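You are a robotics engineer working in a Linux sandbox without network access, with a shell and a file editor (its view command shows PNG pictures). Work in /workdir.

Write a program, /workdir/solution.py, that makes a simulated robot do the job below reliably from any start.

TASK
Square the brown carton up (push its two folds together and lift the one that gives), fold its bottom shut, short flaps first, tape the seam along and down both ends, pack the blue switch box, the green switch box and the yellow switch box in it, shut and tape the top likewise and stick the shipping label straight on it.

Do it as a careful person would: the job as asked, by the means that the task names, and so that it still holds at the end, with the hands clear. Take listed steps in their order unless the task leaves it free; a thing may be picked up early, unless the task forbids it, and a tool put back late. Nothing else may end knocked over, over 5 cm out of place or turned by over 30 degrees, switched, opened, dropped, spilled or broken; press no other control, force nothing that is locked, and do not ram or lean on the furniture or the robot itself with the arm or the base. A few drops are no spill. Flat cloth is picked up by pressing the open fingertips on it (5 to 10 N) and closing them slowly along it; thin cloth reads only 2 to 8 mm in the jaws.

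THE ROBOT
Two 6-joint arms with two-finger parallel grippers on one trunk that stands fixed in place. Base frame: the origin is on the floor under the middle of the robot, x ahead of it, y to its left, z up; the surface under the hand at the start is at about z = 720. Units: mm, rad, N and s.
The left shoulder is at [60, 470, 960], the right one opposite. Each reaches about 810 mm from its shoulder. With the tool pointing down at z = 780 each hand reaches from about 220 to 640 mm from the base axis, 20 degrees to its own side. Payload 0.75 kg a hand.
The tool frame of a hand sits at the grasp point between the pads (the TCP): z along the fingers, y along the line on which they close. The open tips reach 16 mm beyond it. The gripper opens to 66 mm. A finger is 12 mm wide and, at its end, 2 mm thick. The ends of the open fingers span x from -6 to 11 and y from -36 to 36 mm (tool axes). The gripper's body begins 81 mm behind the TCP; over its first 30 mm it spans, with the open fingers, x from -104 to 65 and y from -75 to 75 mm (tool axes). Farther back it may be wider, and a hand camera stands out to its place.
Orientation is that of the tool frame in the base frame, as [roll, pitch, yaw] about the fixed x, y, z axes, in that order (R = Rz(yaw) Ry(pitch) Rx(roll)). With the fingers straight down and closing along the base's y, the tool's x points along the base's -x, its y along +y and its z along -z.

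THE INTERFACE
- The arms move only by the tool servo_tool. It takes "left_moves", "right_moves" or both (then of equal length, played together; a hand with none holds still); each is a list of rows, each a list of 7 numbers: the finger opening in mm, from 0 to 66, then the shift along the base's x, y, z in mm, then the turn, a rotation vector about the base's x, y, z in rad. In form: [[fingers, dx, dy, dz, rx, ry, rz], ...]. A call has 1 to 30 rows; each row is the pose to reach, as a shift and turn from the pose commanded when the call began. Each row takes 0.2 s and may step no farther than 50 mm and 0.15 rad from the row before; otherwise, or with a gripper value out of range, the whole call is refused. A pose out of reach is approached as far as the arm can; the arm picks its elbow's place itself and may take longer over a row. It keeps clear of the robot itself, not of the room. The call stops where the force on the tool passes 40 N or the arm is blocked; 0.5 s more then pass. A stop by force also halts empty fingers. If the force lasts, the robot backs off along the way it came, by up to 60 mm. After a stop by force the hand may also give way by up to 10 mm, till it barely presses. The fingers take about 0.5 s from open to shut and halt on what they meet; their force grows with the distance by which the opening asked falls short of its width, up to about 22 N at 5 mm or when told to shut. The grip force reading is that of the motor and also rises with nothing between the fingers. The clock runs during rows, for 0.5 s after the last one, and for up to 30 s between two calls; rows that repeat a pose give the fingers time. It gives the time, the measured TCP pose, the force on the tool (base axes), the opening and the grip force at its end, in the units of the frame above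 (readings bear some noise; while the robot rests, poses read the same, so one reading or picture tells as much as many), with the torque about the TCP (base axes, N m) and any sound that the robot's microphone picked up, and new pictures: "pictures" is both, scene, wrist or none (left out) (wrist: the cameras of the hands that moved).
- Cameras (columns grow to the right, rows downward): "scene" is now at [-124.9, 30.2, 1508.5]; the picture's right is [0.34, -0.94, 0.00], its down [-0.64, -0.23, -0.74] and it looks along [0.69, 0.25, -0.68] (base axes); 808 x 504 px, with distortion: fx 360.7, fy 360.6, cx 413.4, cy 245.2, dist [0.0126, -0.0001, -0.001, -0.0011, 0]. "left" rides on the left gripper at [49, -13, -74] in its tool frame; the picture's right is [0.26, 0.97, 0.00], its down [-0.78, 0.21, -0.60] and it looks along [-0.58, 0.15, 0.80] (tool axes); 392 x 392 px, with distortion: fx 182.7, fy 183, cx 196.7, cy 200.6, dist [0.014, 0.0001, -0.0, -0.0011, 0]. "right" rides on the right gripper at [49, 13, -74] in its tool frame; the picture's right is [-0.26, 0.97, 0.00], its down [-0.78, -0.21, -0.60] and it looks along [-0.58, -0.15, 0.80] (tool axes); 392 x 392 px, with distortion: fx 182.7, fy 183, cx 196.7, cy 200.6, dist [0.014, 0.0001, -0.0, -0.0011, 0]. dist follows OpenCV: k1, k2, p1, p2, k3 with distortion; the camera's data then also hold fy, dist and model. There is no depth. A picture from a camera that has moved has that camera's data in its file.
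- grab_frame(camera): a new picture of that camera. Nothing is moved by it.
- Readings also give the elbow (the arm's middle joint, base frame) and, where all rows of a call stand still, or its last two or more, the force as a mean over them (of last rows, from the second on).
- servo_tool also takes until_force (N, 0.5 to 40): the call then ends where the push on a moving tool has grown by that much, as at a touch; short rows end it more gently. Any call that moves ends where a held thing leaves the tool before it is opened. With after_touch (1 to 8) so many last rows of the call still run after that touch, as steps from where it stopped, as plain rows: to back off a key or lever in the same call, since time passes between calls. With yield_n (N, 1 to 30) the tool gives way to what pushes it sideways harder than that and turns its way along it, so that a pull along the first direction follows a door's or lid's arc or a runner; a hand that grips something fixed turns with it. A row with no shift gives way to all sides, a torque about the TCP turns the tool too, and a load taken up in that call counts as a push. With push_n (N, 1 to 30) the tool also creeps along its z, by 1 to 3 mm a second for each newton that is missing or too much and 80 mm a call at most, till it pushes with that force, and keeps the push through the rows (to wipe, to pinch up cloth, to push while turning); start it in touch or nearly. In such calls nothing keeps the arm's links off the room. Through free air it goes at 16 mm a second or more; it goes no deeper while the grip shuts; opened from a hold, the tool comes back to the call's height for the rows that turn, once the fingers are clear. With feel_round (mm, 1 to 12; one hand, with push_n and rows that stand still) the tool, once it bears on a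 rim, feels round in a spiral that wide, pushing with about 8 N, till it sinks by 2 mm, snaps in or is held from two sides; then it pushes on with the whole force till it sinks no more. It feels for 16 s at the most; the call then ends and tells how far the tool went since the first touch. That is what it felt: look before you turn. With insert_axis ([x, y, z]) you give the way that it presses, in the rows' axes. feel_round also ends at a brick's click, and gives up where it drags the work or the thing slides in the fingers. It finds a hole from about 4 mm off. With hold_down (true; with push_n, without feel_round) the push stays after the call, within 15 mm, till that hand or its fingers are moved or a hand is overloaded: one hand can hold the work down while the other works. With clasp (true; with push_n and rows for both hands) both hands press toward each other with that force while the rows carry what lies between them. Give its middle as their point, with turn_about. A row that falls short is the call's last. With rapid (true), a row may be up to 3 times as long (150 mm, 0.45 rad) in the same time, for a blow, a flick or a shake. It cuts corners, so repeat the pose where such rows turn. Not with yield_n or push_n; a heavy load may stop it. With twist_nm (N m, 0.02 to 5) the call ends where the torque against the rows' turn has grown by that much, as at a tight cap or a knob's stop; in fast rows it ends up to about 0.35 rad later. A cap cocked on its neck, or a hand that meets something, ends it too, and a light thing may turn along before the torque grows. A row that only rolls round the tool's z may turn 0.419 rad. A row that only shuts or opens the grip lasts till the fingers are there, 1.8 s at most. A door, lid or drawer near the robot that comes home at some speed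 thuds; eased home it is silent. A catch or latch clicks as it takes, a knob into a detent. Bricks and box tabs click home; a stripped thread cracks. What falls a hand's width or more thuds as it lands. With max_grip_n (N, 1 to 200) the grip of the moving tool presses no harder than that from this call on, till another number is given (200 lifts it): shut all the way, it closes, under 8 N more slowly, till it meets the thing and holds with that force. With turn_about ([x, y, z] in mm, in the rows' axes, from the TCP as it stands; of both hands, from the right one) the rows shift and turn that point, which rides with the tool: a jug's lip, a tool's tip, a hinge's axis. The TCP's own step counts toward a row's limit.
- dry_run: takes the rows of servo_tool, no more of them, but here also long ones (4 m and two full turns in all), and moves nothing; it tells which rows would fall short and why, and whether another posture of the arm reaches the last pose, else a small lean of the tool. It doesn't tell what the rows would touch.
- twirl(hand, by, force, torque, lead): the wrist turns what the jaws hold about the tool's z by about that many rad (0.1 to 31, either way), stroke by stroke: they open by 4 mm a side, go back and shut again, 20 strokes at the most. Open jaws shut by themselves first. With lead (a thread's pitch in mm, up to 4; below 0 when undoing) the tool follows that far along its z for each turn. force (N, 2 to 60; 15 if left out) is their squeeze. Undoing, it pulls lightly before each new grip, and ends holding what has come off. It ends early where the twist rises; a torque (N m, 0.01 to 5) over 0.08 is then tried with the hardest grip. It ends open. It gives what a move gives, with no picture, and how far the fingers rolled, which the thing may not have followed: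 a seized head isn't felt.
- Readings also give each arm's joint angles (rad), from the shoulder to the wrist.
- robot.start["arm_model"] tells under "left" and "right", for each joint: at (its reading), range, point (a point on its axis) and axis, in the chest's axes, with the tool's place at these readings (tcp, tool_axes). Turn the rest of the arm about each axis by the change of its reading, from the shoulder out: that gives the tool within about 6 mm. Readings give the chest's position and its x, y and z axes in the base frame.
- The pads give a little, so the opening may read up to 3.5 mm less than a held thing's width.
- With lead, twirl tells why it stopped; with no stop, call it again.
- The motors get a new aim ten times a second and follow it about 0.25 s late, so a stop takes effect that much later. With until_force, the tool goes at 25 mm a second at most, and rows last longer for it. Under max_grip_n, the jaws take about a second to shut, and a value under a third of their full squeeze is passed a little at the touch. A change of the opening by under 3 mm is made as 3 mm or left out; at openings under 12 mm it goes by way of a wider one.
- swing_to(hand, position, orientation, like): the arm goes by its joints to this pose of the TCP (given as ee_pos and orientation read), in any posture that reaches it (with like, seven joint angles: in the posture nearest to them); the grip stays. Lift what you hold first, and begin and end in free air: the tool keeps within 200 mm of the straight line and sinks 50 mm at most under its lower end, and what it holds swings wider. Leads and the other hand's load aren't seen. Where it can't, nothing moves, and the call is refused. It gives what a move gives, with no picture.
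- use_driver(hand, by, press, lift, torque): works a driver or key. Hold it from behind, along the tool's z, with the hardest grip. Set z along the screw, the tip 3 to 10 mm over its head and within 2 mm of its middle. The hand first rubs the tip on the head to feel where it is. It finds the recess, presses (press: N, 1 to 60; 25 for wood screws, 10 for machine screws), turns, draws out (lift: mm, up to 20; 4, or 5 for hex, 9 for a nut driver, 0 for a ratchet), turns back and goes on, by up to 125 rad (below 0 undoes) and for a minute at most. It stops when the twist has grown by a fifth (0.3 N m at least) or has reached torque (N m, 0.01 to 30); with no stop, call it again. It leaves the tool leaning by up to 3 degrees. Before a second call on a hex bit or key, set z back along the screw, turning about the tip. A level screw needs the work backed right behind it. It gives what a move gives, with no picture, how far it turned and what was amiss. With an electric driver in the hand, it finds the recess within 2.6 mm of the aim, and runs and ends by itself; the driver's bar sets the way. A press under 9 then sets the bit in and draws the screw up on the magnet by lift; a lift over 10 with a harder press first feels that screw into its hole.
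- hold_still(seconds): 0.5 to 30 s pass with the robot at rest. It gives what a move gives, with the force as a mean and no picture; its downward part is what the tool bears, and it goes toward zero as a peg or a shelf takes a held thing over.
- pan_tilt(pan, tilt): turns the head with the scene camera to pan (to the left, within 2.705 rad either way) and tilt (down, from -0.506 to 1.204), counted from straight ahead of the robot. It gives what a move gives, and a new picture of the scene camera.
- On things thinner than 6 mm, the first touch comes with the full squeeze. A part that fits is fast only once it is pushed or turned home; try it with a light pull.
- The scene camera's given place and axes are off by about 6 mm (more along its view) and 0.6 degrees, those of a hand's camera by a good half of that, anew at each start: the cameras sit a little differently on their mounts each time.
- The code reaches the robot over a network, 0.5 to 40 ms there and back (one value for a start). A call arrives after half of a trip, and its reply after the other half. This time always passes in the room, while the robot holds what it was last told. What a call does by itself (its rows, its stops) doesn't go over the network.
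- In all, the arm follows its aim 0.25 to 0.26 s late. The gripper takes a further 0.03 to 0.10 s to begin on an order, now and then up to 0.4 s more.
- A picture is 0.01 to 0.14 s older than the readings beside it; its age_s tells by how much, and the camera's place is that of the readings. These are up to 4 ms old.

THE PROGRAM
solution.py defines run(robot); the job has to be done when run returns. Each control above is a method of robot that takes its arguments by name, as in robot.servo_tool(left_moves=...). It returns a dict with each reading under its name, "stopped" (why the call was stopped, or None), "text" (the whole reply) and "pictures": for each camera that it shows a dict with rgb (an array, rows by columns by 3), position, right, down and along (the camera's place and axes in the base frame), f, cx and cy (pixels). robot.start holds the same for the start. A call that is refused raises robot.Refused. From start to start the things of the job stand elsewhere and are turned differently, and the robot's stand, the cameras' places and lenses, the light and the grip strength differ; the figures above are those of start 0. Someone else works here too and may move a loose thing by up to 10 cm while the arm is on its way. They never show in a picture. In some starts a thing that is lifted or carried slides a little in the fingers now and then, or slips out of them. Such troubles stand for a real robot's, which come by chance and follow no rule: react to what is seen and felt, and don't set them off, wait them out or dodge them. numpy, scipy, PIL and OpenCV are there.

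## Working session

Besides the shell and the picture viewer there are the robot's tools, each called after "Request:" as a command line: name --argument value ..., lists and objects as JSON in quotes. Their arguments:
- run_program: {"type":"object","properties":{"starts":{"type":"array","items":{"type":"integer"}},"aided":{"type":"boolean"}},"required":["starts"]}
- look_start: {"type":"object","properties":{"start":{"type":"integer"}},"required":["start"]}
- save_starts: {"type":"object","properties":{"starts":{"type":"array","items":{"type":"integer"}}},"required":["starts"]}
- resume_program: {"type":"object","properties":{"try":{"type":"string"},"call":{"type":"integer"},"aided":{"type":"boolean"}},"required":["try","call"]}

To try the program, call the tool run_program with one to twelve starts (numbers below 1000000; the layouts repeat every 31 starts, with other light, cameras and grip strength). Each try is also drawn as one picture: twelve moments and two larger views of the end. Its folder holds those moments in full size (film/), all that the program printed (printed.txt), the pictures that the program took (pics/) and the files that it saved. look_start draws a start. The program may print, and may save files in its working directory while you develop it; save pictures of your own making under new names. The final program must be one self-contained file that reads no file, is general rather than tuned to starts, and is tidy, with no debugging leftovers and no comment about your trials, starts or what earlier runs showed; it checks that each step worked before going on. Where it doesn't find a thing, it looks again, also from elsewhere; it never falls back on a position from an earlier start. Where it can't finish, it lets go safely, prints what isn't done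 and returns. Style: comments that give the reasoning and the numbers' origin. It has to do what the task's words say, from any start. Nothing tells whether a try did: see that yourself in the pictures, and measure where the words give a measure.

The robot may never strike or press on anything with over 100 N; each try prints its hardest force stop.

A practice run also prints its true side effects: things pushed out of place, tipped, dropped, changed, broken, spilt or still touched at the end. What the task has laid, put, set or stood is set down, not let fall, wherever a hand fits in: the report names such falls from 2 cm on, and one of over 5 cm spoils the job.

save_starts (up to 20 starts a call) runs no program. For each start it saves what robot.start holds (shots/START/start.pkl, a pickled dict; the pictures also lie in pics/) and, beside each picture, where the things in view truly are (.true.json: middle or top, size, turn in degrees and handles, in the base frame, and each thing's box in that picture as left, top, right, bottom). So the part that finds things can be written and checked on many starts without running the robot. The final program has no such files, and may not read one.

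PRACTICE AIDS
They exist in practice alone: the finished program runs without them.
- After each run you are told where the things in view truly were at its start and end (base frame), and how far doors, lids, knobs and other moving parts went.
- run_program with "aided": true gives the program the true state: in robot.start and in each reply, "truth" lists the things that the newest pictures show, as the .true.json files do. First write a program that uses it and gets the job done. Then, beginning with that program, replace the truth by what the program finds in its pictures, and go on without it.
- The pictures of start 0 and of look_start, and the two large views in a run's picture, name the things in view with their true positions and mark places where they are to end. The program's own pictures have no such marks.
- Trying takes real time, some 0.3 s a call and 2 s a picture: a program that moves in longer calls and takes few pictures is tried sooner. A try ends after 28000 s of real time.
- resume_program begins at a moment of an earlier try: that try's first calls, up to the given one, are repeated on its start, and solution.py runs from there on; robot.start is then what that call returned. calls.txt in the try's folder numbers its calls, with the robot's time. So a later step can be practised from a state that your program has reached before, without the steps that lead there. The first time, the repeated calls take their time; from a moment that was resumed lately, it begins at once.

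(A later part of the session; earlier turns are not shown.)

```bash
cd /workdir; cat src/e_find.py src/f_travel.py src/g_survey.py
```

```text
# ----------------------------------------------------------------------------------------------
# Finding things anywhere on the bench: templates are slid over a view from straight above.
# ----------------------------------------------------------------------------------------------
AREA = ((120.0, 820.0), (-860.0, 560.0))       # x and y of all the bench that a hand can reach


def from_above(camera, name, height, cell):
    xs, ys = (np.arange(*span, cell) for span in AREA)
    return camera.at(name, np.stack([*np.meshgrid(xs, ys, indexing="ij"), np.full((len(xs), len(ys)), height)], -1))


def search(layers, template, radius, cell, angles):
    """Best (x, y, heading) and score.  template(u, v) gives a weight for each layer."""
    half = int(radius / cell)
    dx, dy = np.meshgrid(*[np.arange(-half, half + 1) * cell] * 2, indexing="ij")
    best = (-np.inf, None)
    for angle in angles:
        c, s = np.cos(angle), np.sin(angle)
        total = sum(cv2.filter2D(layer, -1, weights.astype(np.float32), borderType=cv2.BORDER_CONSTANT)
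                    for layer, weights in zip(layers, template(c * dx + s * dy, c * dy - s * dx)))
        i, j = np.unravel_index(np.argmax(total), total.shape)
        if total[i, j] > best[0]:
            best = (float(total[i, j]), vec(AREA[0][0] + i * cell, AREA[1][0] + j * cell, angle))
    return best[1], best[0]


def rectangle(u, v, length, width):
    return ((np.abs(u) < length / 2) & (np.abs(v) < width / 2)).astype(float)


def mean_of(mask):
    return mask / max(mask.sum(), 1)


def flat_shape(place):
    return Carton("lying", place, FOLDED).shape()


def find_flat_carton(camera):
    """The place of the folded carton, or None."""
    cell, length, width = 5.0, LENGTH + WIDTH, 2 * (LONG_CREASE + FLAP)

    def template(u, v):
        inside = rectangle(u, v, length, width)
        return [(2 * inside - rectangle(u, v, length + 40, width + 40)) / inside.sum()]

    middle, score = search([from_above(camera, "votes", BENCH + 10, cell)], template, 265, cell, np.arange(0, 180, 3) * DEG)
    if score < 0.5:
        return None
    fits = []
    for angle in (middle[2], middle[2] - np.pi):
        place = Fit(lambda x: [(camera, flat_shape(x))], vec(*middle[:2], angle), (10, 10, 0.05), (8, 5, 3)).x
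        # The dark slots between the flaps lie 30 mm off the middle, and tell one end from the other.
        p, R = on_bench(place, 12)
        ys = np.r_[-125:-55:4, 55:125:4]
        light = camera.at("light", p + np.array([[(x, y, 0) for y in ys] for x in np.arange(-46.0, -13)]) @ R.T).mean(1)
        fits.append((light.min() / np.median(light), place))
    return min(fits, key=lambda f: f[0])[1]


def find_box(camera, colour, lift=0.0):
    """The place of a switch box so high over the bench, or None: a coloured top with a pale label."""
    cell, top = 3.0, BENCH + lift + BOX[2]
    coloured = from_above(camera, colour, top, cell)
    light = from_above(camera, "light", top, cell)
    pale = (np.linalg.norm(from_above(camera, "hue", top, cell) - 0.05, axis=-1) < 0.3) & (light > 90)

    def template(u, v):
        face, label = rectangle(u, v, BOX[0], BOX[1]), rectangle(u, v, 80, 40)
        ends = face * (np.abs(u) > 42)
        round_ = rectangle(u, v, BOX[0] + 40, BOX[1] + 40) - rectangle(u, v, BOX[0] + 8, BOX[1] + 8)
        return [mean_of(ends) + 0.4 * mean_of(face - label - ends > 0) - 0.6 * mean_of(label) - 0.8 * mean_of(round_),
                0.3 * mean_of(label) - 0.3 * mean_of(ends)]

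    place, score = search([coloured, pale.astype(np.float32)], template, 95, cell, np.arange(0, 180, 6) * DEG)
    if score < 0.45:
        return None
    return Fit(lambda x: [(camera, box_shape(colour, x, lift))], place, (6, 6, 0.08), (4, 3, 3), spacing=5).x


def find_gun(camera):
    """The place of the tape gun on the bench, or None: a red core, and a red handle lower down."""
    cell = 4.0

    def template(u, v):
        radius, handle = np.hypot(u, v), rectangle(u + 125, v + 27, 110, 20)
        return [0.5 * mean_of(radius < 34) - 0.3 * mean_of((radius > 44) & (radius < 60)),
                0.5 * mean_of(handle) - 0.3 * mean_of(rectangle(u + 125, v + 27, 110, 70) - handle)]

    layers = [from_above(camera, "red", BENCH + height, cell) for height in (53, 34)]
    place, score = search(layers, template, 200, cell, np.arange(0, 360, 6) * DEG)
    if score < 0.45:
        return None
    return Fit(lambda x: [(camera, part.posed(on_bench(x))) for part in GUN], place, (6, 6, 0.06), (5, 4, 3), spacing=5).x


def find_label(camera):
    """The place of the label on its black feeder, or None.  The feeder hands it toward the robot."""
    cell = 3.0
    light, white = (from_above(camera, name, FEEDER_TOP, cell) for name in ("light", "white"))
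    black = np.clip(3 - 4.5 * light / np.median(light), 0, 1)

    def template(u, v):
        label = rectangle(u, v, *LABEL[:2])
        feeder = rectangle(u - 15, v, 140, 114) * (1 - rectangle(u, v, *LABEL[:2] + 8))
        return [0.5 * mean_of(label), mean_of(feeder) - 0.7 * mean_of(label)]

    place, score = search([white, black], template, 110, cell, np.arange(-80, 81, 5) * DEG)
    if score < 0.8:
        return None
    return Fit(lambda x: [(camera, LABEL_SHAPE.posed(on_bench(x)))], place, (5, 5, 0.06), (3, 3, 2), spacing=4).x


def find_thing(camera, name):
    return find_gun(camera) if name == "gun" else find_label(camera) if name == "label" else find_box(camera, name)


def filled(camera, shape):
    """The share of the outline that has the shape's colour just inside, where the black robot does not hide it."""
    _, _, pixels, normals = shape.outline(camera, 4)
    inside = (pixels - 3 * normals)[camera.sample("light", pixels - 3 * normals) > 55] if len(pixels) else ()
    return float((camera.sample(shape.colour, inside) > 0.35).mean()) if len(inside) > 8 else 0.0


def bulk_of(name, place):
    return box_shape(name, place) if name in BOXES else (GUN_BULK if name == "gun" else FEEDER_BULK).posed(on_bench(place))


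# ----------------------------------------------------------------------------------------------
# Finding the opened carton again near where it should be.
# ----------------------------------------------------------------------------------------------
def agreement(camera, shape, shifts=np.zeros((1, 3))):
    """For each shift of the shape, from -1 to 1: is it brown inside its outline, and not outside?"""
    blocks, places, pixels, normals = shape.outline(camera, 12)
    if len(pixels) < 10:
        return np.full(len(shifts), -1.0)
    edge = camera.project(shape.points(blocks, places) + shifts[:, None])
    return sum(camera.sample("votes", edge - way * normals) - camera.sample("votes", edge + way * normals)
               for way in (3, 9)).mean(1) / 4


def refit(cameras, carton, corner=0.0, flaps=0.0, place=(10, 10, 0.08), reaches=(9, 6, 4, 3)):
    """The carton fitted to pictures, and the fit; the arguments tell how far its numbers may be off."""
    def state(x):
        return carton.changed(place=x[:3], corner=x[3], flaps=x[4:])

    start = np.r_[carton.place, carton.corner, carton.flaps]
    spread = np.r_[place, corner, np.broadcast_to(flaps, 8)]
    free = np.eye(len(start))[spread > 0]

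    def scene(x):
        shape = state(start + x @ free).shape()
        return [(camera, shape) for camera in cameras]

    fit = Fit(scene, np.zeros(len(free)), spread[spread > 0], reaches, spacing=6)
    return state(start + fit.x @ free), fit


def find_carton(camera, carton, corners=None, flaps=0.0, within=130.0, turn=40):
    """The carton, looked for within so many mm and degrees of where it was, or None.  `corners`
    are the corner angles to try, if that angle is unknown."""
    steps = np.arange(-within, within + 1, 13.0)
    shifts = np.array([(x, y, 0) for x in steps for y in steps])
    guesses = []
    for corner in corners or [carton.corner]:
        for angle in np.arange(-turn, turn + 1, 8) * DEG:
            guess = carton.changed(place=carton.place + angle * Z, corner=corner)
            scores = agreement(camera, guess.shape(), shifts)
            guesses.append((scores.max(), guess.changed(place=guess.place + shifts[scores.argmax()])))
    best = [guess for _, guess in sorted(guesses, key=lambda g: -g[0])[:4]]
    found, fit = max((refit([camera], guess, 0.2 * bool(corners), flaps) for guess in best), key=lambda f: f[1].share)
    found.share = fit.share
    return found if fit.share > 0.6 else None
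# ----------------------------------------------------------------------------------------------
# Getting about without touching anything.  An arm is a set of balls.
# ----------------------------------------------------------------------------------------------
PARKED = vec(-0.35, -0.45, 1.95, 0, 1.45, 0)       # drawn back and turned out, off the head's view
MARGIN = 25.0                                      # a swinging arm is up to 15 mm off its way
# Tool x, y, z and radius, from side views of a hand: wrist, motor, mount, rail, camera.
HAND_BALLS = np.array([(0, 0, -195, 42), (0, 0, -155, 42), (-12, 0, -115, 40), (-55, 0, -128, 26), (-90, 0, -122, 36),
                       *[(0, y, -87, 27) for y in (-58, -30, 0, 30, 58)], (52, 0, -87, 22)], float)
FINGER_BALLS = np.array([(3, 0, 11, 6), (1, 5, -3, 11), (-1, 10, -22, 17), (-12, 15, -50, 20), (12, 15, -50, 20)], float)


def moved(balls, pose):
    return np.column_stack([pose[0] + balls[:, :3] @ pose[1].T, balls[:, 3]])


def placed(balls, *places):
    return np.vstack([moved(balls, on_bench(place)) for place in places])


def hand_balls(pose, opening, held=()):
    finger = FINGER_BALLS + (0, opening / 2, 0, 0)
    return moved(np.vstack([HAND_BALLS, finger, finger * (1, -1, 1, 1), *held]), pose)


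def arm_balls(arm, q, opening=None):
    p, R, points, _ = chain(arm.side, q)
    forearm = np.column_stack([np.linspace(points[2], points[3], 6)[:5], np.full(5, 45)])
    return np.vstack([hand_balls((p, R), arm.opening if opening is None else opening, arm.held), forearm])


def clearance(balls, shape):
    return float((shape.distance(balls[:, :3]) - balls[:, 3]).min())


def gap_between(a, b):
    return float((np.linalg.norm(a[:, None, :3] - b[None, :, :3], axis=-1) - a[:, None, 3] - b[None, :, 3]).min())


def hand_at(point, R, opening=None, local=TIP):
    """The pose, and opening if any, that brings this point of the tool to that point."""
    pose = (np.asarray(point, float) - R @ local, R)
    return pose if opening is None else (*pose, opening)


def raised(pose, by):
    """The pose shifted by a vector, or upward by a number."""
    return (pose[0] + (by * Z if np.isscalar(by) else by), *pose[1:])


def route(arm, goal, obstacles):
    """Postures that lead to the goal by clear swings: the shortest way through a few that lie
    above its two ends, or that have the arm drawn up."""
    other = next(a for a in arm.rig.arms if a is not arm)
    other_balls = arm_balls(other, other.goal)

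    def room(q):
        balls = arm_balls(arm, q)
        return min(clearance(balls, obstacles), gap_between(balls, other_balls))

    nodes = [arm.goal, goal]
    for end in (arm.goal, goal):
        p, R = forward(arm.side, end)
        inward = -level(heading(p - shoulder(arm.side)))
        shifts = (70 * Z, 150 * Z, 150 * Z + 100 * inward, 260 * Z + 100 * inward, 40 * Z - 80 * R[:, 2])
        nodes += [inverse(arm.side, p + shift, R, end) for shift in shifts]
        nodes += [np.r_[waist, bent, end[3:]] for waist in (end[0], 0.0) for bent in ((-0.35, 1.45), (-0.2, 0.9))]
    within = [np.clip(q, JOINT_LOW + 0.1, JOINT_HIGH - 0.1) for q in nodes[2:] + [PARKED] if q is not None]
    nodes = nodes[:2] + [q for q in within if room(q) > MARGIN]
    # An end that is itself close to something may be left or reached that closely.
    needs = [min(room(q), MARGIN) - 3 for q in nodes[:2]] + [MARGIN - 3] * (len(nodes) - 2)
    queue, done = [(0.0, [0])], set()
    while queue:
        cost, way = heapq.heappop(queue)
        if way[-1] in done:
            continue
        if len(way) > 1:
            a, b = nodes[way[-2]], nodes[way[-1]]
            count = 2 + int(np.abs((b - a) * (2, 2, 1.5, 1, 1, 0.7)).max() / 0.08)
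            if any(room(a + (b - a) * k / count) < min(MARGIN - 3, needs[way[-2]] + 3 * k - 3, needs[way[-1]] + 3 * (count - k) - 3)
                   for k in range(1, count)):
                continue
        if way[-1] == 1:
            return [nodes[n] for n in way[1:]]
        done.add(way[-1])
        for n, q in enumerate(nodes):
            if n not in done:
                heapq.heappush(queue, (cost + 0.3 + norm((q - nodes[way[-1]]) * (2, 2, 1.5, 1, 1, 0.7)), way + [n]))
    raise Failed(f"the {arm.side} arm finds no clear way")


def travel(arm, goal, obstacles):
    """Swing to these joint angles round everything in the way."""
    for _ in range(3):
        if np.abs(goal - arm.goal).max() < 1e-3:
            return
        for q in route(arm, goal, obstacles):
            # Through a straight wrist the robot may come out in the other posture; resync mends that.
            if not arm.rig.swing({arm: q}) or np.abs(arm.read() + arm.offset - q).max() > 0.3:
                arm.rig.resync(arm)
                break
    if np.abs(goal - arm.goal).max() > 1e-3:
        raise Failed(f"the {arm.side} arm is blocked")
# ----------------------------------------------------------------------------------------------
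# The survey.  The hands are up to 6 degrees and 2 cm from where they read, so each first looks at
# the carton and the boxes from all sides; the errors are those that make all pictures agree.
# ----------------------------------------------------------------------------------------------
HEAD = {"pan": -0.15, "tilt": 0.9}                 # shows all of the bench that the hands reach
# Azimuth from the shoulder's, dip, roll and distance: a set in which no two errors look alike.
VIEWS = ((-50, 50, -80, 440), (50, 70, 80, 340), (-25, 90, 80, 340), (50, 110, 80, 340),
         (25, 110, 0, 260), (-50, 110, -80, 340), (50, 70, 40, 440), (-25, 70, -80, 340))
VIEW_SPOT = {"left": vec(400, 70, BENCH), "right": vec(410, -170, BENCH)}
CAMERA_AT, CAMERA_ALONG = vec(49, 0, -74), vec(-0.58, 0, 0.81)
ARM_SPREAD = np.r_[vec(1.5, 0.7, 0.7, 2.5, 1.5, 2.5) * DEG, [3.5] * 3, [0.3 * DEG] * 3]
HEAD_SPREAD = np.r_[[6.0] * 3, [0.5 * DEG] * 3]


def viewing(spot, R, distance):
    """The pose with this rotation whose camera looks at the spot."""
    return spot - R @ (CAMERA_AT + distance * CAMERA_ALONG), R


def find_parts(camera):
    places = {colour: find_box(camera, colour) for colour in BOXES}
    places["carton"] = find_flat_carton(camera)
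    return {name: place for name, place in places.items() if place is not None}


def part_shape(name, place):
    return flat_shape(place) if name == "carton" else box_shape(name, place)


def take_views(rig, arm):
    spot, s, views = VIEW_SPOT[arm.side], SIDE[arm.side], []
    for azimuth, dip, roll, distance in VIEWS:
        R = aim(heading(spot - shoulder(arm.side)) / DEG + s * azimuth, dip, s * roll)
        rig.swing({arm: inverse(arm.side, *viewing(spot, R, distance))}, rest=1)
        views.append(rig.look(arm.side))
    rig.swing({arm: PARKED})
    return views


def calibrate(rig, scene, views, places):
    """Fit the cameras' and joints' errors together with the places of the things."""
    errors = {}
    for side, cameras in views.items():
        shapes = [part_shape(*item) for item in places.items()]
        errors[side] = Fit(lambda x: [(camera.place(x[6:], x[:6]), shape) for camera in cameras for shape in shapes],
                           np.zeros(12), ARM_SPREAD, (40, 28, 20, 14, 10), spacing=14).x

    def everything(x):
        cameras = [scene.place(x[:6])] + [camera.place(x[at + 6:at + 12], x[at:at + 6])
                                          for side, at in (("left", 6), ("right", 18)) for camera in views[side]]
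        shapes = [part_shape(name, place) for name, place in zip(places, x[30:].reshape(-1, 3))]
        return [(camera, shape) for camera in cameras for shape in shapes]

    seen = np.concatenate(list(places.values()))
    fit = Fit(everything, np.r_[np.zeros(6), errors["left"], errors["right"], seen],
              np.r_[HEAD_SPREAD, ARM_SPREAD, ARM_SPREAD, [30, 30, 0.1] * len(places)],
              (12, 8, 6, 4, 3), prior=np.r_[np.zeros(30), seen])
    rig.head = fit.x[:6]
    for arm, error in zip(rig.arms, (fit.x[6:18], fit.x[18:30])):
        arm.goal = arm.goal - arm.offset + error[:6]
        arm.offset, arm.mount = error[:6], error[6:]
    return fit, dict(zip(places, fit.x[30:].reshape(-1, 3)))


def survey(rig):
    for arm in rig.arms:
        rig.resync(arm)
    rig.swing({arm: PARKED for arm in rig.arms})
    rig.call("pan_tilt", **HEAD)
    after = find_parts(rig.look())
    for _ in range(3):
        before, views = after, {arm.side: take_views(rig, arm) for arm in rig.arms}
        scene = rig.look()
        after = find_parts(scene)
        # Only what lay still all the while is of use.
        still = {name: place for name, place in after.items()
                 if name in before and norm(place[:2] - before[name][:2]) < 3}
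        if "carton" in still:
            fit, places = calibrate(rig, scene, views, still)
            if fit.share > 0.4:
                say("   survey",round(fit.share,2),fit.x[6:12]/DEG,fit.x[18:24]/DEG)
                return places
    raise Failed("the hands' cameras could not be matched with the head's")
```

```bash
cd /workdir; cat src/o_room.py src/p_run.py dev/harness.py
```

```text
# ----------------------------------------------------------------------------------------------
# Making room.  The flat carton lies hemmed in, or askew, or too far off for the left hand, so it
# is slid to where both hands can get at its folds, and boxes in the way are set aside.
# ----------------------------------------------------------------------------------------------
HANDY = vec(390, -160, -87 * DEG)          # where both arms are stiffest along the carton
SLIDING = 6.0                              # N on each hand
BENCH_FRICTION = 0.4


def footprint(length, width):
    """Points that fill a rectangle just over the bench, as balls of no size."""
    return np.array([(u, v, 20, 0) for u in np.linspace(-length / 2, length / 2, 13) for v in np.linspace(-width / 2, width / 2, 9)])


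FLAT_PRINT = footprint(LENGTH + WIDTH, 2 * (LONG_CREASE + FLAP))
OPEN_PRINT = footprint(LENGTH + 30, 2 * (LONG_CREASE + FLAP))


def apart(a, b):
    """How far a corner of the flat carton moves from one place to the other, roughly."""
    return norm((b - a) * (1, 1, 230))


def between(*places, step=25.0):
    return np.vstack([np.linspace(a, b, 2 + int(apart(a, b) / step)) for a, b in zip(places, places[1:])])


def plan_room(job):
    """The places through which to slide the carton (none, if it lies well); the boxes that have to go,
    each with whether it blocks that slide; and balls that fill all the room that is needed."""
    start = job.carton.place
    things = {name: bulk_of(name, place) for name, place in job.places.items()}
    hands = np.vstack([hand_balls(pose[:2], OPEN) for stage in fold_stages(job, np.zeros(3))[1:] for pose in stage.values()]) - (0, 0, BENCH, 0)
    hands = hands[hands[:, 2] - hands[:, 3] < 95]
    at_start = {name: clearance(placed(FLAT_PRINT, start), shape) for name, shape in things.items()}

    def needed(goal):
        return np.vstack([placed(hands, goal), placed(OPEN_PRINT, *between(goal, WORK, step=80)[:-1])])

    def cost(goal, way):
        """1 for a slide, 3 for each box to be moved, and more for each thing that is passed closely."""
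        total = bool(way) + apart(goal, HANDY) / 250 + sum(map(apart, [start] + way, way)) / 500
        swept = placed(FLAT_PRINT, *between(start, *way)) if way else placed(FLAT_PRINT, goal)
        for name, shape in things.items():
            room = clearance(needed(goal) if name in BOXES else placed(hands, goal), shape) + (0 if way else 6)
            room = min(room, clearance(swept, shape) + max(12 - at_start[name], 0))
            squeeze_ = max(14 - room, 0) / 5 if room > 6 else 30 - room
            total += min(squeeze_, 3) if name in BOXES else squeeze_
        return total

    def in_reach(goal):                    # the rising flaps must also miss the robot's table
        return clearance(placed(footprint(340, 262), goal), FURNITURE) > 4 and \
            all(job.merit(arm, path, FURNITURE) > AMPLE for arm, path in together(*fold_stages(job, goal)).items())

    handy = abs(start[2] - HANDY[2]) < 22 * DEG and in_reach(start)
    best = (cost(start, []) if handy else np.inf, start, [])
    goals = [vec(x, y, angle * DEG) for x in range(348, 470, 12) for y in range(-280, -80, 12) for angle in range(-105, -69, 5)]
    for least, goal in sorted(((cost(goal, []) + 1 + apart(start, goal) / 500, goal) for goal in goals), key=lambda g: g[0]):
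        if least >= best[0]:
            break
        if apart(start, goal) > 8 and in_reach(goal):
            turning = [vec(*spot[:2] + shift, angle) for spot in (start, goal) for shift in ((0, 0), (40, 0), (-40, 0), (0, 40), (0, -40))
                       for angle in (start[2], goal[2])]
            ways = [[goal]] + [[a, b, goal] for a, b in zip(turning[::2], turning[1::2]) if abs(goal[2] - start[2]) > 15 * DEG]
            best = min(best, *((cost(goal, way), goal, way) for way in ways), key=lambda b: b[0])
    total, goal, way = best
    say('   room',round(total,1),start/(1,1,DEG),[w/(1,1,DEG) for w in way])
    if total > 20:
        raise Failed("there is no room to square the carton up")
    swept = placed(FLAT_PRINT, *between(start, *way)) if way else placed(FLAT_PRINT, goal)
    boxes = {name: clearance(swept, things[name]) <= min(6, at_start[name] - 6) for name in BOXES if name in things}
    boxes = {name: on_way for name, on_way in boxes.items() if on_way or clearance(needed(goal), things[name]) <= 6 * bool(way)}
    return way, boxes, np.vstack([swept, needed(goal), placed(OPEN_PRINT, WORK, LYING)])


def pressing_on(arm, spot, dip, skew, place, height=0.0):
    """A shut hand on this spot of the flat carton, skewed so far from pointing away from its shoulder."""
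    p, R = on_bench(place, 2 * CARD + height)
    point = p + R @ vec(*spot, 0)
    return hand_at(point, aim(heading(point - shoulder(arm.side)) / DEG + skew, dip), 0.0, TIP_LOWEST)


def pressing_ways(job, arm, places):
    """Spots by which this hand can take the carton along, each with its worth and the hand's path."""
    obstacles, ways = job.things("carton", "bench"), []
    for spot in [vec(u, v) for u in (-170, -135, -85, 0, 85, 135, 170) for v in (0, -60, 60, -110, 110)]:
        for dip, skew in ((80, 0), (72, 0), (72, 30), (72, -30), (65, 0), (65, 30), (65, -30), (60, 0)):
            path = [pressing_on(arm, spot, dip, skew, *stage) for stage in ((places[0], 70), (places[0], 12), *zip(places), (places[-1], 60))]
            # Nearer to the robot than 280 the carton may overhang the bench.
            if all(pose[0][0] > 280 and joint_room(inverse(arm.side, *pose[:2])) > 0.08 for pose in path) and job.merit(arm, path, obstacles) > 5:
                ways.append((spot, 3 * dip - 0.3 * abs(spot[1]), path))     # steep fingers grip best, and walls are firmer than flaps
                break
    return ways


def sliding_paths(job, places):
    """For each hand, a way onto the carton, along with it and off it; None if there is none."""
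    lefts = pressing_ways(job, job.left, places)
    pairs = [(min(norm(a - b), 260) + worth_a + worth_b, left, right)       # only hands far apart can turn it
             for b, worth_b, right in (pressing_ways(job, job.right, places) if lefts else ()) for a, worth_a, left in lefts if norm(a - b) > 150]
    for _, left, right in sorted(pairs, key=lambda pair: -pair[0]):
        if all(gap_between(arm_balls(job.left, inverse("left", *a[:2]), 0), arm_balls(job.right, inverse("right", *b[:2]), 0)) > 15
               for a, b in zip(left, right)):
            return {job.left: left, job.right: right}
    return None


def slide(job, way):
    """Slide the flat carton through these places, or as far as one setting of the hands allows."""
    places = between(job.carton.place, *way, step=45)
    paths = next(filter(None, (sliding_paths(job, places[:count]) for count in range(len(places), 1, -1))), None)
    if paths is None:                      # too far off for one hand: the other draws it nearer, unturned
        places = between(places[0], vec(*way[-1][:2], places[0][2]), step=45)
        ways = [(worth - norm(spot), arm, path) for arm in job.rig.arms for spot, worth, path in pressing_ways(job, arm, places)]
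        if not ways:
            raise Failed("the flat carton is out of the hands' reach")
        paths = dict([max(ways, key=lambda w: w[0])[1:]])
    count = min(map(len, paths.values())) - 3
    say('   slide',count,'of',len(places),*[(np.round(p[2][0]),round(np.arcsin(-p[2][1][2,2])/DEG)) for p in paths.values()])
    job.begin(paths)
    if not job.carton_stayed():
        return
    down = {arm: -SLIDING * Z for arm in paths}
    job.move({arm: path[1:2] for arm, path in paths.items()}, 100)
    job.move({arm: path[2:3] for arm, path in paths.items()}, 30, push=down, rest=1)
    for n in range(3, count + 2):
        steps = {arm: path[n][0] - path[n - 1][0] for arm, path in paths.items()}
        job.move({arm: path[n:n + 1] for arm, path in paths.items()}, 60,
                 push={arm: down[arm] + BENCH_FRICTION * SLIDING * step / max(norm(step), 5) for arm, step in steps.items()})
    job.move({arm: [arm.target] for arm in paths}, push=down, rest=1)
    job.move({arm: path[-1:] for arm, path in paths.items()}, 80)
    job.carton = Carton("lying", places[count - 1], FOLDED)


def room_made(job):
    """One step toward room for squaring up; True once there is that room."""
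    way, boxes, reserved = plan_room(job)
    if not any(shift_box(job, colour, reserved) for colour in boxes):
        if any(boxes.values()) or (boxes and not way):
            raise Failed("there is no room for the boxes")
        if way:
            slide(job, way)
    return not (boxes or way)
# ----------------------------------------------------------------------------------------------
# The job.  Each step begins with a look at how things stand, so it can be repeated till it is done.
# ----------------------------------------------------------------------------------------------
def repeat(job, step, tries, *arms):
    """Call the step till it tells that it is done.  After a mishap these arms, or both, withdraw."""
    trouble = "it did not work"
    for attempt in range(tries):
        try:
            if step(attempt):
                return
        except Failed as error:
            trouble = error
            say('   TROUBLE',error)
            job.withdraw(*arms)
    raise Failed(trouble)


def get_bearings(job):
    job.places = survey(job.rig)
    job.carton = Carton("lying", job.places.pop("carton"), FOLDED)
    for name in (*BOXES, "gun", "label"):
        if name not in job.places:
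            job.places[name] = job.search(name)


def open_carton(job):
    forces = itertools.count(24, 3)        # N with which the folds are pushed together, more at each try

    def step(_):
        camera = job.look_round()
        if job.carton.corner < 8 * DEG:
            place = find_flat_carton(camera)
            if place is None:
                raise Failed("the flat carton is not to be seen")
            job.carton = Carton("lying", place, FOLDED)
            if not room_made(job):
                return False
        else:
            job.find_carton(corners=CORNERS, within=80.0, turn=16)
        return square_up(job, min(next(forces), 32))

    repeat(job, step, 14)


def see_stance(job, *stances):
    """Look which of these stances the carton has; the one that it should have is tried first."""
    camera = job.look_round()
    for within, turn in ((60.0, 16), (220.0, 88)):
        for stance in sorted(stances, key=lambda s: s != job.carton.stance):
            guess = job.carton.changed(stance=stance)
            shut = max(guess.flaps) > SQUARE / 2           # taped flaps keep it square
            found = find_carton(camera, guess, None if shut else CORNERS[-3:], UPPER_FLAPS * (guess.flaps < SQUARE / 2), within, turn)
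            if found:
                job.carton = found
                return stance
    raise Failed("the carton is not to be seen as it should be")


def set_up(job, stance):
    """Stand the lying carton up where it is to be worked on."""
    def step(_):
        if see_stance(job, "lying", stance) == stance:
            return True
        stand_up(job, stance)

    repeat(job, step, 5)


def turn_over(job):
    def step(_):
        job.look_round()
        job.find_carton(within=40.0, turn=8)
        if job.carton.stance == "lying":
            return True
        lay_down(job)

    repeat(job, step, 4)
    set_up(job, "upright")


def shut_flaps(job):
    def step(_):
        job.look_round()
        job.find_carton(flaps=UPPER_FLAPS, within=40.0, turn=8)
        if fold_short_flaps(job):
            fold_long_flaps(job)
            return True

    repeat(job, step, 3)


def tape_seam(job):
    def one_pass(attempt):
        if not job.right.load:
            repeat(job, lambda _: take_gun(job), 4, job.right)
        hold_down(job)
        return run_tape(job, 1 + 0.1 * attempt)

    for _ in range(2):
        job.gun_home = None
        repeat(job, one_pass, 4, job.right)
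        job.park(job.left)
        repeat(job, lambda _: gun_returned(job), 4)
        if taped(job):
            return
    print("The tape was heard to go on, but is not seen all along the seam.")


STEPS = (("finding the things", get_bearings),
         ("squaring the carton up", open_carton),
         ("standing it bottom up", lambda job: set_up(job, "inverted")),
         ("folding the bottom shut", shut_flaps),
         ("taping the bottom", tape_seam),
         ("turning the carton over", turn_over),
         ("packing the boxes", lambda job: repeat(job, lambda _: pack_next(job), 24)),
         ("folding the top shut", shut_flaps),
         ("taping the top", tape_seam),
         ("sticking the label on", lambda job: repeat(job, lambda _: stick_label(job), 3)))


def leave_off(job):
    """Put down what is held and get the hands clear, as far as that can be done."""
    for action in (job.withdraw, lambda: job.right.load and put_gun_back(job), job.park):
        try:
            action()
        except (Failed, job.rig.robot.Refused) as error:
            print(f"While clearing away: {error}.")


def work(job, first=0):
    for number, (name, step) in list(enumerate(STEPS))[first:]:
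        say('== STEP',number,name,'call',job.rig.n)
        try:
            step(job)
        except (Failed, job.rig.robot.Refused) as error:
            say('GAVE UP',error)
            print(f"Stopped, because {error}.  Not done: {', '.join(name for name, _ in STEPS[number:])}.")
            if job.carton:
                leave_off(job)
            return
    job.park()
import pickle as _pk, glob as _glob, os as _os, time as _time, traceback as _tb, sys as _sys
np.set_printoptions(suppress=True,precision=1,linewidth=220)
def say(*a):
    with open('log.txt','a') as f: print(*a,file=f)
def _where():
    fs=[f.name for f in _tb.extract_stack()[:-2] if f.filename.endswith('solution.py')]
    fs=[f for f in fs if f not in('play','move','swing','run','main','call','grip','<module>','<lambda>','<listcomp>','<dictcomp>','look')]
    return '.'.join(fs[-2:])
def _plain(o):
    if isinstance(o,Carton): return ('Carton',dict(o.__dict__))
    return o
def _unplain(o):
    if isinstance(o,tuple) and len(o)==2 and isinstance(o[0],str) and o[0]=='Carton':
        c=Carton('lying',(0,0,0)); c.__dict__.update(o[1]); return c
    return o
class DevRig(Rig):
    def __init__(s,robot):
        super().__init__(robot); s.n=0; s.mem={}; s.truth={}; s.t0=_time.time(); s.job=Job(s); s.last=s.lastw=''
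        s.note(robot.start)
        if RESUME:
            f=f'/workdir/runs/{RESUME[0]}/state_{RESUME[1]:03d}.pkl'
            arms,s.head,s.mem=_pk.load(open(f,'rb')); s.n=RESUME[1]
            for a,d in zip(s.arms,arms): a.__dict__.update(d)
            s.job.__dict__.update({k:_unplain(v) for k,v in s.mem.get('job',{}).items()})
    def note(s,r):
        for t in r.get('truth') or []: s.truth[t['name'].replace('brown carton','c').replace(' switch box','')]=dict(t,n=s.n)
    def state(s):
        s.mem['job']={k:_plain(v) for k,v in s.job.__dict__.items() if k not in('rig','left','right')}
        return ([{k:v for k,v in a.__dict__.items() if k!='rig'} for a in s.arms],s.head,s.mem)
    def save(s): _pk.dump(s.state(),open(f'state_{s.n:03d}.pkl','wb'))
    def call(s,name,**kw):
        s.save(); r=super().call(name,**kw); s.n+=1; s.last=r['text'] if name=='servo_tool' else s.last; s.note(r); s.reply=r
        rec={k:v for k,v in r.items() if k not in('pictures',)}; rec.update(n=s.n,what=name,where=_where(),reading={k:v for k,v in s.reading.items() if k not in('pictures','text','truth','arm_model')})
        rec['cams']={c:{k:v for k,v in p.items() if k!='rgb'} for c,p in (r.get('pictures') or {}).items()}
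        for c,p in (r.get('pictures') or {}).items(): cv2.imwrite(f'c{s.n:03d}_{c}.png',p['rgb'][:,:,::-1])
        with open('log.pkl','ab') as f: _pk.dump(rec,f)
        for l in r['text'].split('\n'):
            if 'heard' in l or 'short' in l or 'left the' in l: say(f'   !{s.n}',l[:160])
        if name=='grab_frame' and r.get('truth') and 'survey' not in rec['where'] and 'take_views' not in rec['where']: s.brief(kw['camera'])
        return r
    def brief(s,cam):
        t={k:v for k,v in s.truth.items() if v['n']==s.n}; f=lambda k:('%.0f'%t[k]['now'] if k in t else '?')
        w=[t[k]['now'] if 'back' not in k else 180-t[k]['now'] for k in ('c left wall','c right wall','c back wall') if k in t]
        b=t.get('c'); m=[(vec(*t[a]['centre'])+t[c]['centre'])/2 for a,c in (('c','c back wall'),('c left wall','c right wall')) if a in t and c in t]
        say(f'   T#{s.n}',*['%.0f'%v for v in w[:1]],'b',*[f(f'c {q} bottom flap') for q in('front','left','back','right')],'t',*[f(f'c {q} top flap') for q in('front','left','back','right')],'@',*(['%.0f'%v for v in m[0]] if m else '?'),('y%.0f t%s'%(b['yaw'],b['tilt'])) if b else '',('| label %s y%s t%s'%tuple(t['shipping label'].get(k) for k in('centre','yaw','tilt'))) if 'shipping label' in t and 'label' in s.lastw else '')
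    def play(s,rows,*a,**kw):
        ok=super().play(rows,*a,**kw); w=s.lastw=_where()
        line=f"#{s.n} {w[-14:]} "
        for arm in sorted(rows,key=lambda a:a.side):
            p,R=arm.pose; t,T=arm.target
            f=lambda v:' '.join('%.0f'%x for x in v)
            line+=f"{arm.side[0].upper()} {f(arm.tip)} e {f(p-t)} a{norm(to_rotvec(R@T.T))/DEG:.0f} F {f(arm.force)} w{arm.width:.0f} | "
        for arm,steps in rows.items():
            o=[b for b in s.arms if b is not arm][0]; oth=[bulk_of(k,v) for k,v in s.job.places.items()]
            c=min(clearance(arm_balls(arm,q),joined(FURNITURE,BENCH_TOP)) for q,_ in steps); g=min(gap_between(arm_balls(arm,q),arm_balls(o,rows[o][i][0] if o in rows else o.goal)) for i,(q,_) in enumerate(steps))
            t=min(clearance(arm_balls(arm,q),joined(*oth)) for q,_ in steps) if oth and not any(k in w for k in('box','gun','label','let_go')) else 99
            if min(c,g,t)<ROOM: say(f'   tight {s.n} {w[-20:]} {arm.side[0]} furn {c:.0f} arms {g:.0f} things {t:.0f}')
        if not ok or not (w.endswith('travel') or 'take_views' in w or 'survey' in w): say(line,(s.reply['stopped'] or '')[:90])
        s.save()
        if SPY and any(k in w for k in SPY) and not w.endswith('travel') and not w.endswith('begin'): s.look()
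        return ok
    def T(s,*names):
        for k,t in sorted(s.truth.items()):
            if any(n in k for n in names): say('     ',k,t['n'],t.get('centre'),t.get('yaw'),t.get('tilt'))
SPY=(); ROOM=-3
_fc=find_carton
def find_carton(*a,**k):
    f=_fc(*a,**k); say('     found',None if f is None else f'{f.stance} {f.place/(1,1,DEG)} corner {f.corner/DEG:.0f} flaps {np.round(f.flaps[:4]/DEG)} share {f.share:.2f}'); return f
def run(robot):
    rig=DevRig(robot)
    try: main(rig,rig.job)
    except Exception:
        say('\n'.join(l.replace('  File ','').split('solution.py')[-1] for l in _tb.format_exc().split('\n')[3:] if l[:4]!='    '))
    rig.save(); say('calls',rig.n,'sim',round(rig.reading['time_s']),'real',round(_time.time()-rig.t0),'cpu',round(_time.process_time()))
def qs(goals): say('   q',*[f"{a.side[0]}{np.round(inverse(a.side,*g[:2],a.goal),2).tolist() if inverse(a.side,*g[:2],a.goal) is not None else None}" for a,g in goals.items()])
```

```bash
cd /workdir; cat src/m_pack.py src/j_shut.py src/l_turn.py
```

```text
# ----------------------------------------------------------------------------------------------
# The switch boxes.  A box's frame lies under its middle, x along it; a grip is the hand in that frame.
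# ----------------------------------------------------------------------------------------------
BOX_MASS = 0.2
BOX_BALLS = np.array([(x, 0, BOX[2] / 2, 38) for x in (-38, 0, 38)])
FLOOR = 2 * CARD + 0.5             # of the carton, over the bench


def box_grip(dip, ahead=0.0):
    return hand_at(vec(ahead, 0, BOX[2] - 19), aim(0, dip))


# Only at this slant does the hand fit between the long flaps: its camera then ends 110 mm before
# the fingertips and its mount 35 mm beyond them, so the box is held that far beyond its middle.
PACKING_GRIP = box_grip(60, 30)
PLAIN_GRIPS = [box_grip(dip) for dip in (80, 65, 50)] + [box_grip(65, ahead) for ahead in (-36, 30)]
OFF_MIDDLE = 27.0                  # the gripper, 154 mm wide, gets no nearer to an end of the carton
RELAY = vec(350, 20)               # where both hands get at a box with ease
SLOT = 76.0                        # the room that a box needs with the fingers beside it


def reaching(place, grip, opening=OPEN):
    """The hand's way down onto a box at this place."""
    grasp = compose(on_bench(place), grip)
    return [(*raised(grasp, height), opening) for height in (110, 35, 0)]


def way_to_box(job, arm, place, grips, obstacles):
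    """The best way down to a box that stands there: its merit, the grip, and the place end for end as it
    suits.  The fingers count as closed on it, as their slanted backs just nudge a close neighbour aside."""
    options = [(min(job.merit(arm, reaching(spot, grip, BOX[1]), obstacles), AMPLE), grip, spot)
               for grip in grips for spot in (place, place + np.pi * Z)]
    return max(options, key=lambda option: option[0])


def take_box(job, arm, colour, grip):
    """Lift the box; its place, or None if it has gone."""
    place = way_to_box(job, arm, job.places[colour], [grip], job.things(colour))[2]
    job.begin({arm: reaching(place, grip)})
    for stage, speed in ((1, 150), (2, 50)):
        camera = job.rig.look(arm.side)
        place = Fit(lambda x: [(camera, box_shape(colour, x))], place, (5, 5, 0.06), (14, 9, 6, 4), spacing=4).x
        say('   box',colour,place/(1,1,DEG),round(filled(camera, box_shape(colour, place)),2))
        if filled(camera, box_shape(colour, place)) < 0.8:
            break
        job.move({arm: [reaching(place, grip)[stage]]}, speed)
    else:
        if arm.pose[0][2] < arm.target[0][2] + 7:      # else a finger stands on something
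            job.rig.grip(arm, 0, rest=2)
    if not BOX[2] - 6 < arm.width < BOX[1] + 5:
        job.let_go(arm)
        job.move({arm: reaching(place, grip)[:1]})
        job.note(colour, find_box(job.rig.look(arm.side), colour))
        return None
    del job.places[colour]
    p, R = invert(grip)
    arm.load, arm.held = (BOX_MASS, p + R @ (BOX[2] / 2 * Z)), moved(BOX_BALLS, (p, R))
    job.back_off(arm, 100, 100)
    return place


def set_box_down(job, arm, colour, place, grip):
    path = reaching(place, grip, 0.0)
    job.begin({arm: path})
    job.move({arm: [raised(path[2], 15)]})
    job.move({arm: path[2:]}, 30, push={arm: -1 * Z}, rest=1)
    job.let_go(arm)
    job.places[colour] = place
    job.back_off(arm, 90)


def place_for_box(job, colour, reserved):
    """An arm, its grip, and a place to which it can bring the box, clear of the reserved balls; or
    None.  Best is one from which the right hand can pack it, else one that the left can come back to."""
    standing = Carton("upright", WORK).shape()
    now, later, others = job.things(colour), joined(job.things(colour, "carton"), standing), joined(*job.shapes(colour), standing)
    holds = sorted(((way_to_box(job, arm, job.places[colour], [grip], now)[0], arm, grip)
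                    for grip in PLAIN_GRIPS for arm in (job.right, job.left)), key=lambda hold: -hold[0])
    holds = [hold[1:] for hold in holds if hold[0] > min(holds[0][0] - 2, 3)]
    # The bench's near edge and its sides may lie close, but what stands on it shows how far it goes.
    across = np.concatenate([shape.centres[:, 1] + s * np.abs(shape.axes[:, 1]).sum(1) for shape in job.shapes() for s in (1, -1)])
    spots = []
    for x, y in sorted(((x, y) for x in range(320, 680, 20) for y in range(-600, 400, 20)), key=lambda s: norm(s - RELAY)):
        for turn in (0, -30, 30, -60, 60, 90):
            spot = vec(x, y, heading(vec(x, y) - shoulder("right")[:2]) + turn * DEG)
            balls = placed(BOX_BALLS, spot)
            if across.min() + 26 < balls[:, 1].min() and balls[:, 1].max() < across.max() - 26:
                spots.append((min([clearance(balls, others)] + [gap_between(balls, zone) + 6 for zone in reserved]), spot))
    for need, direct in ((AMPLE - 1, True), (3, True), (3, False))[:2 + len(reserved)]:
        for spot in (spot for room, spot in spots if room > need):
            if not direct or way_to_box(job, job.right, spot, [PACKING_GRIP], later)[0] > need:
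                for arm, grip in holds:
                    merit, _, place = way_to_box(job, arm, spot, [grip], now if direct else joined(now, later))
                    if merit > need and (direct or arm is job.left):
                        return arm, grip, place
    return None


def shift_box(job, colour, *reserved):
    """Set the box down in a better place; False if there is none."""
    plan = place_for_box(job, colour, reserved)
    say('   shift',colour,job.places[colour]/(1,1,DEG),plan and (plan[0].side,plan[2]/(1,1,DEG)))
    if plan:
        arm, grip, place = plan
        carry_box(job, arm, colour, grip, lambda: set_box_down(job, arm, colour, place, grip))
    return bool(plan)


def carry_box(job, arm, colour, grip, deliver):
    """Take the box and deliver it; if that goes wrong, it goes back where it stood."""
    source = take_box(job, arm, colour, grip)
    try:
        if source is not None:
            deliver()
    except Failed:
        job.withdraw(arm)
        if arm.load:
            set_box_down(job, arm, colour, source, grip)


def in_carton(carton, x, y):
    """The place of a box that lies across the carton."""
    return vec(*carton.at(x, y, 0)[:2], carton.place[2] + SQUARE)


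def look_inside(job):
    """For each box in the carton, from where to where it reaches along the carton."""
    arm, carton = job.right, job.carton
    R = aim(carton.place[2] / DEG + 90, 98)
    job.begin({arm: [(*hand_at(carton.at(0, -35, 205), R, local=CAMERA_AT), OPEN)]})
    camera, (p, R), inside = job.rig.look("right"), carton.pose, {}
    for colour in BOXES:
        place = find_box(camera, colour, FLOOR)
        if place is not None:
            x, y, _ = (on_bench(place)[0] - p) @ R
            half = np.abs(level(place[2] - carton.place[2])) @ BOX / 2
            if abs(x) < LENGTH / 2 and abs(y) < WIDTH / 2:
                inside[colour] = (x - half, x + half)
            say('   inside',colour,np.round((x,y,half)))
    return inside


def free_span(inside):
    """The stretch of the carton's floor without a box on it that the hand can best get at."""
    ends = [-LENGTH / 2, *np.ravel(sorted(inside.values())), LENGTH / 2]
    return max(zip(ends[::2], ends[1::2]), key=lambda span: np.ptp(np.clip(span, -65, 65)))


def make_room(job, low, high):
    """Push the boxes to the carton's ends with the backs of the fingers."""
    arm, carton = job.right, job.carton

    def pushing(x, height, opening):
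        return (*compose(on_bench(in_carton(carton, x, 12), FLOOR + height + 7), box_grip(68, 17)), opening)

    start = np.clip((low + high) / 2, -24, 24)
    job.begin({arm: [pushing(start, 170, 0.0), pushing(start, 0, 0.0)]})
    if not job.carton_stayed():
        return
    job.move({arm: [pushing(start, 130, 0.0), pushing(start, 32, 0.0)]}, 120)
    job.move({arm: [pushing(start, 0, 0.0)]}, 60)
    for edge, x in ((low, -18), (high, 18)):
        if abs(edge) < 50:
            # Opened at a stroke, the fingers would knock the box over.
            job.move({arm: [pushing(start + k * (x - start), 0, arm.opening + k * (OPEN - arm.opening))
                            for k in np.linspace(0.2, 1, 5)]}, 40, rest=1)
            start = x
    job.move({arm: [pushing(start / 2, 30, OPEN), pushing(start / 2, 170, OPEN)]}, 120)


def put_in(job, x):
    arm, carton = job.right, job.carton

    def carrying(y, height, opening=0.0):
        return (*compose(on_bench(in_carton(carton, x, y), FLOOR + height), PACKING_GRIP), opening)

    job.begin({arm: [carrying(2, 225), carrying(12, 0)]})
    if not job.carton_stayed():
        raise Jammed("the carton has been moved")
    job.move({arm: [carrying(2, 160), carrying(12, 110), carrying(12, 12)]}, 100)
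    job.move({arm: [carrying(12, 0)]}, 30, push={arm: -1 * Z}, rest=1)
    job.let_go(arm, 62.0)
    job.move({arm: [carrying(12, 38, 62.0), carrying(12, 170, 62.0), carrying(12, 200, 62.0)]}, 120)


def pack_next(job):
    """One step toward a packed carton; True once all the boxes are seen to lie in it."""
    job.look_round()
    job.find_carton(flaps=UPPER_FLAPS, within=40.0, turn=8)
    inside = look_inside(job) if set(BOXES) - set(job.places) else {}
    waiting = [colour for colour in BOXES if colour not in inside]
    if not waiting:
        return True
    colour, (low, high) = waiting[0], free_span(inside)
    # The first box goes toward the left end, the second toward the right, the last between them.
    x = np.clip((-OFF_MIDDLE, OFF_MIDDLE, (low + high) / 2)[len(inside)], -OFF_MIDDLE, OFF_MIDDLE)
    if min(x - low, high - x) < SLOT / 2:
        make_room(job, low, high)
    elif colour not in job.places:
        job.places[colour] = job.search(colour)
    elif way_to_box(job, job.right, job.places[colour], [PACKING_GRIP], job.things(colour))[0] > 2:
        carry_box(job, job.right, colour, PACKING_GRIP, lambda: put_in(job, x))
    elif not shift_box(job, colour):
        raise Failed(f"the {colour} box is out of reach")
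    return False
# ----------------------------------------------------------------------------------------------
# Shutting the four upper flaps.  They spring back, and a long one jams on a short one that is not
# within 4 degrees of shut, so one hand always holds what is shut while the other folds on.
# ----------------------------------------------------------------------------------------------
SKEW = 18      # degrees off the carton's length for the left hand, whose wrist would else be straight
HOLD = 13.0    # N with which it holds the flaps down: they spring with about 8, and one fingertip would sink in at 14


def hook(carton, wall, angle, radius, along, off=0.0):
    """The right hand, upright and open astride a flap, whose outer finger draws that flap in."""
    point = carton.on_flap(wall, max(angle, 0), radius, along, off)[0]
    if angle < 0:                          # a flap that leans out meets the pad with its edge
        edge, face = carton.on_flap(wall, angle, FLAP, along)
        point = edge + off * level(heading(face)) - (FLAP - radius) * Z
    outer = -1 if wall == RIGHT else 1     # so turned, the hand's bulky back is away from the other hand
    return hand_at(point, aim(carton.place[2] / DEG + 90 * (wall == RIGHT), 90), OPEN, vec(3, outer * OPEN / 2, 16))


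def poke(carton, angle, off=0.0):
    """The left hand, shut, with its tip on the left flap."""
    R = aim(carton.place[2] / DEG + SKEW, np.interp(angle, (0, 90), (3, 33)))
    return hand_at(carton.on_flap(LEFT, angle, 52, 0, off)[0], R, 0.0, TIP_LOWEST)


def nip(carton, angle, opening, depth=36.0):
    """The left hand astride the front flap's left edge, turned with that flap."""
    point = carton.on_flap(FRONT, angle, 46 + 0.18 * (36 - depth), depth + 3 - LENGTH / 2, -CARD / 2)[0]
    return hand_at(point, carton.pose[1] @ rot_x(-angle * DEG) @ aim(0, 10), opening)


def holding(carton, x, y, height=0.0):
    """The left hand, open, with its tips on the shut flaps; it comes from the back, out of the tape's way."""
    return hand_at(carton.at(x, y, CARD / 2 + height), aim(carton.place[2] / DEG - 28, 29), OPEN, TIP_LOWEST)


def fold_short_flaps(job):
    carton, left, right = job.carton, job.left, job.right
    start = {wall: carton.flaps[wall] / DEG for wall in (LEFT, RIGHT)}
    approach = [{left: poke(carton, start[LEFT], 40), right: raised(hook(carton, RIGHT, start[RIGHT], 68, 28, 14), 60)},
                {left: poke(carton, start[LEFT], 12), right: hook(carton, RIGHT, start[RIGHT], 68, 28, 14)},
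                {left: poke(carton, start[LEFT]), right: hook(carton, RIGHT, start[RIGHT], 68, 28)}]
    # The two pushes cancel, so the light carton stays put.  The left flap leads at the end, to
    # come under the right hand's idle finger; the open fingers just span the gap between the flaps.
    angles = [(a, a, 68) for a in range(int(max(start.values())) + 14, 40, 14)] + [(50, 45, 68), (70, 60, 69), (86, 75, 70), (92, 90, 72)]
    stages = [{left: poke(carton, a), right: hook(carton, RIGHT, b, radius, 28)} for a, b, radius in angles]
    paths = together(*approach, *stages)
    job.begin({left: paths[left] + [nip(carton, a, 0) for a in (0, 60)] + [holding(carton, -68, 0)], right: paths[right]})
    if not job.carton_stayed():
        return False
    job.move(together(*approach[1:]), 60)
    for stage, (a, b, radius) in zip(stages, angles):
        job.move(together(stage), 50, push={left: -4.3 * carton.on_flap(LEFT, a, 0)[1], right: -4.3 * carton.on_flap(RIGHT, b, 0)[1]})
    job.move({right: [hook(carton, RIGHT, 90, 78.7, 28), raised(hook(carton, RIGHT, 90, 78.7, 28), -11)]}, 25, push={right: -5 * Z}, rest=1)
    job.carton = carton.changed(corner=SQUARE, flaps=carton.flaps * (1, 0, 1, 0, 1, 1, 1, 1) + SQUARE * vec(0, 1, 0, 1, 0, 0, 0, 0))
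    return True


def fold_long_flaps(job):
    left, right = job.left, job.right
    carton, fit = refit([job.rig.look()], job.carton)
    along, inward = carton.pose[1].T[:2]
    start = carton.flaps[FRONT] / DEG
    job.move({left: [raised(left.target, 15 * Z - 20 * along), raised(poke(carton, 90), 45 * Z - 80 * along),
                     nip(carton, start, 36, -25), nip(carton, start, 36)]}, 120)
    job.rig.grip(left, 0, rest=2)
    for a, newtons in ((20, 3), (40, 5), (60, 8)):
        job.move({left: [nip(carton, a, 0)]}, 60, push={left: -newtons * Z})

    start = carton.flaps[BACK] / DEG
    beside = hook(carton, BACK, start, 70, -10, 14)
    job.move({right: [raised(right.target, 40), raised(right.target, 125), raised(beside, 45), beside, hook(carton, BACK, start, 70, -10)]}, 150)
    for a in np.linspace(start, 46, 4)[1:]:
        push = -6.5 * carton.on_flap(BACK, a, 0)[1]
        job.move({right: [hook(carton, BACK, a, 70, -10)], left: [left.target]}, 50,
                 push={right: push, left: -0.7 * (push @ inward) * inward - 8 * Z})
    astride = hook(carton, BACK, 90, 48.7, -10)
    job.move({right: [raised(astride, 28)], left: [left.target]}, 50, push={right: -9 * Z, left: -4 * Z})
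    job.move({left: [nip(carton, 60, 14)]}, rest=1)
    job.move({left: [nip(carton, 60, 14, -25)]}, 80)
    job.move({right: [astride]}, 30, push={right: -11 * Z}, rest=1)
    job.move({left: [holding(carton, -95, 0, 25), holding(carton, -68, 0, 6)]}, 120)
    job.move({left: [holding(carton, -68, 0)]}, 30, push={left: -HOLD * Z}, rest=1)
    job.carton = carton.changed(flaps=np.r_[[SQUARE] * 4, carton.flaps[4:]])
    job.back_off(right, 70)
# ----------------------------------------------------------------------------------------------
# Turning the carton over.  It is clasped by its end walls and laid on its back, then stood up again.
# ----------------------------------------------------------------------------------------------
LYING = vec(430, -200, -90 * DEG)          # turned from WORK, so that the right wrist bends less
CLASP = 7.0        # N: the carton weighs 1 N, and a fingertip sinks into its card from about 10 N


def clasping(arm, frame, roll, dip, gap=0.0):
    """A shut hand on its end wall, nearly square to it, since only the fingers' very ends have
    friction.  The spot is one from which the carton would hang back down, so it ends on its back
    whether it turns with the fingertips or swings between them."""
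    s = SIDE[arm.side]
    return (*compose(frame, hand_at(vec(-s * (LENGTH / 2 + CARD + gap), -56, -12), rot_x(roll * DEG) @ aim(90 - 90 * s, dip))), 0.0)


def lay_down(job):
    carton = job.carton
    goal = Carton("lying", LYING).changed(flaps=Carton("upright", WORK).flaps)
    start, frames = carton.pose, []
    for k in np.linspace(0, 1, 7):         # the back flap's edge, its lowest, stays 18 mm over the bench
        place = carton.place + k * (LYING - carton.place)
        height = 18 + (LONG_CREASE + FLAP) * np.cos(k * SQUARE) + (WIDTH / 2 + CARD) * np.sin(k * SQUARE)
        frames.append(compose(on_bench(place, height), (np.zeros(3), rot_x(-k * SQUARE))))
    down = raised(frames[-1], -18)
    paths = {arm: job.best(arm, [
        [raised(clasping(arm, start, roll, dip, 40), 30), clasping(arm, start, roll, dip, 14),
         *(clasping(arm, frame, roll, dip) for frame in (start, *frames, down)),
         clasping(arm, down, roll, dip, 14), raised(clasping(arm, down, roll, dip, 45), 40)]
        for dip in dips for roll in (45, 30, 60, 15, 75)], "carton") for arm, dips in ((job.left, (8, 0, 15)), (job.right, (15, 8, 20)))}
    job.begin(paths)
    if not job.carton_stayed():
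        return

    def go(first, last, newtons, speed, **options):
        job.move({arm: path[first:last] for arm, path in paths.items()}, speed, **options,
                 push={arm: SIDE[arm.side] * newtons * start[1][:, 0] for arm in paths})

    go(1, 2, 0, 100)
    for newtons in (2, CLASP):
        go(2, 3, newtons, 30, rest=1)
    go(3, 6, CLASP, 70)
    go(6, -3, CLASP, 70)
    go(-3, -2, CLASP, 30, rest=1)
    go(-3, -2, 2, 30)
    go(-2, None, 0, 80)
    job.carton = goal
```

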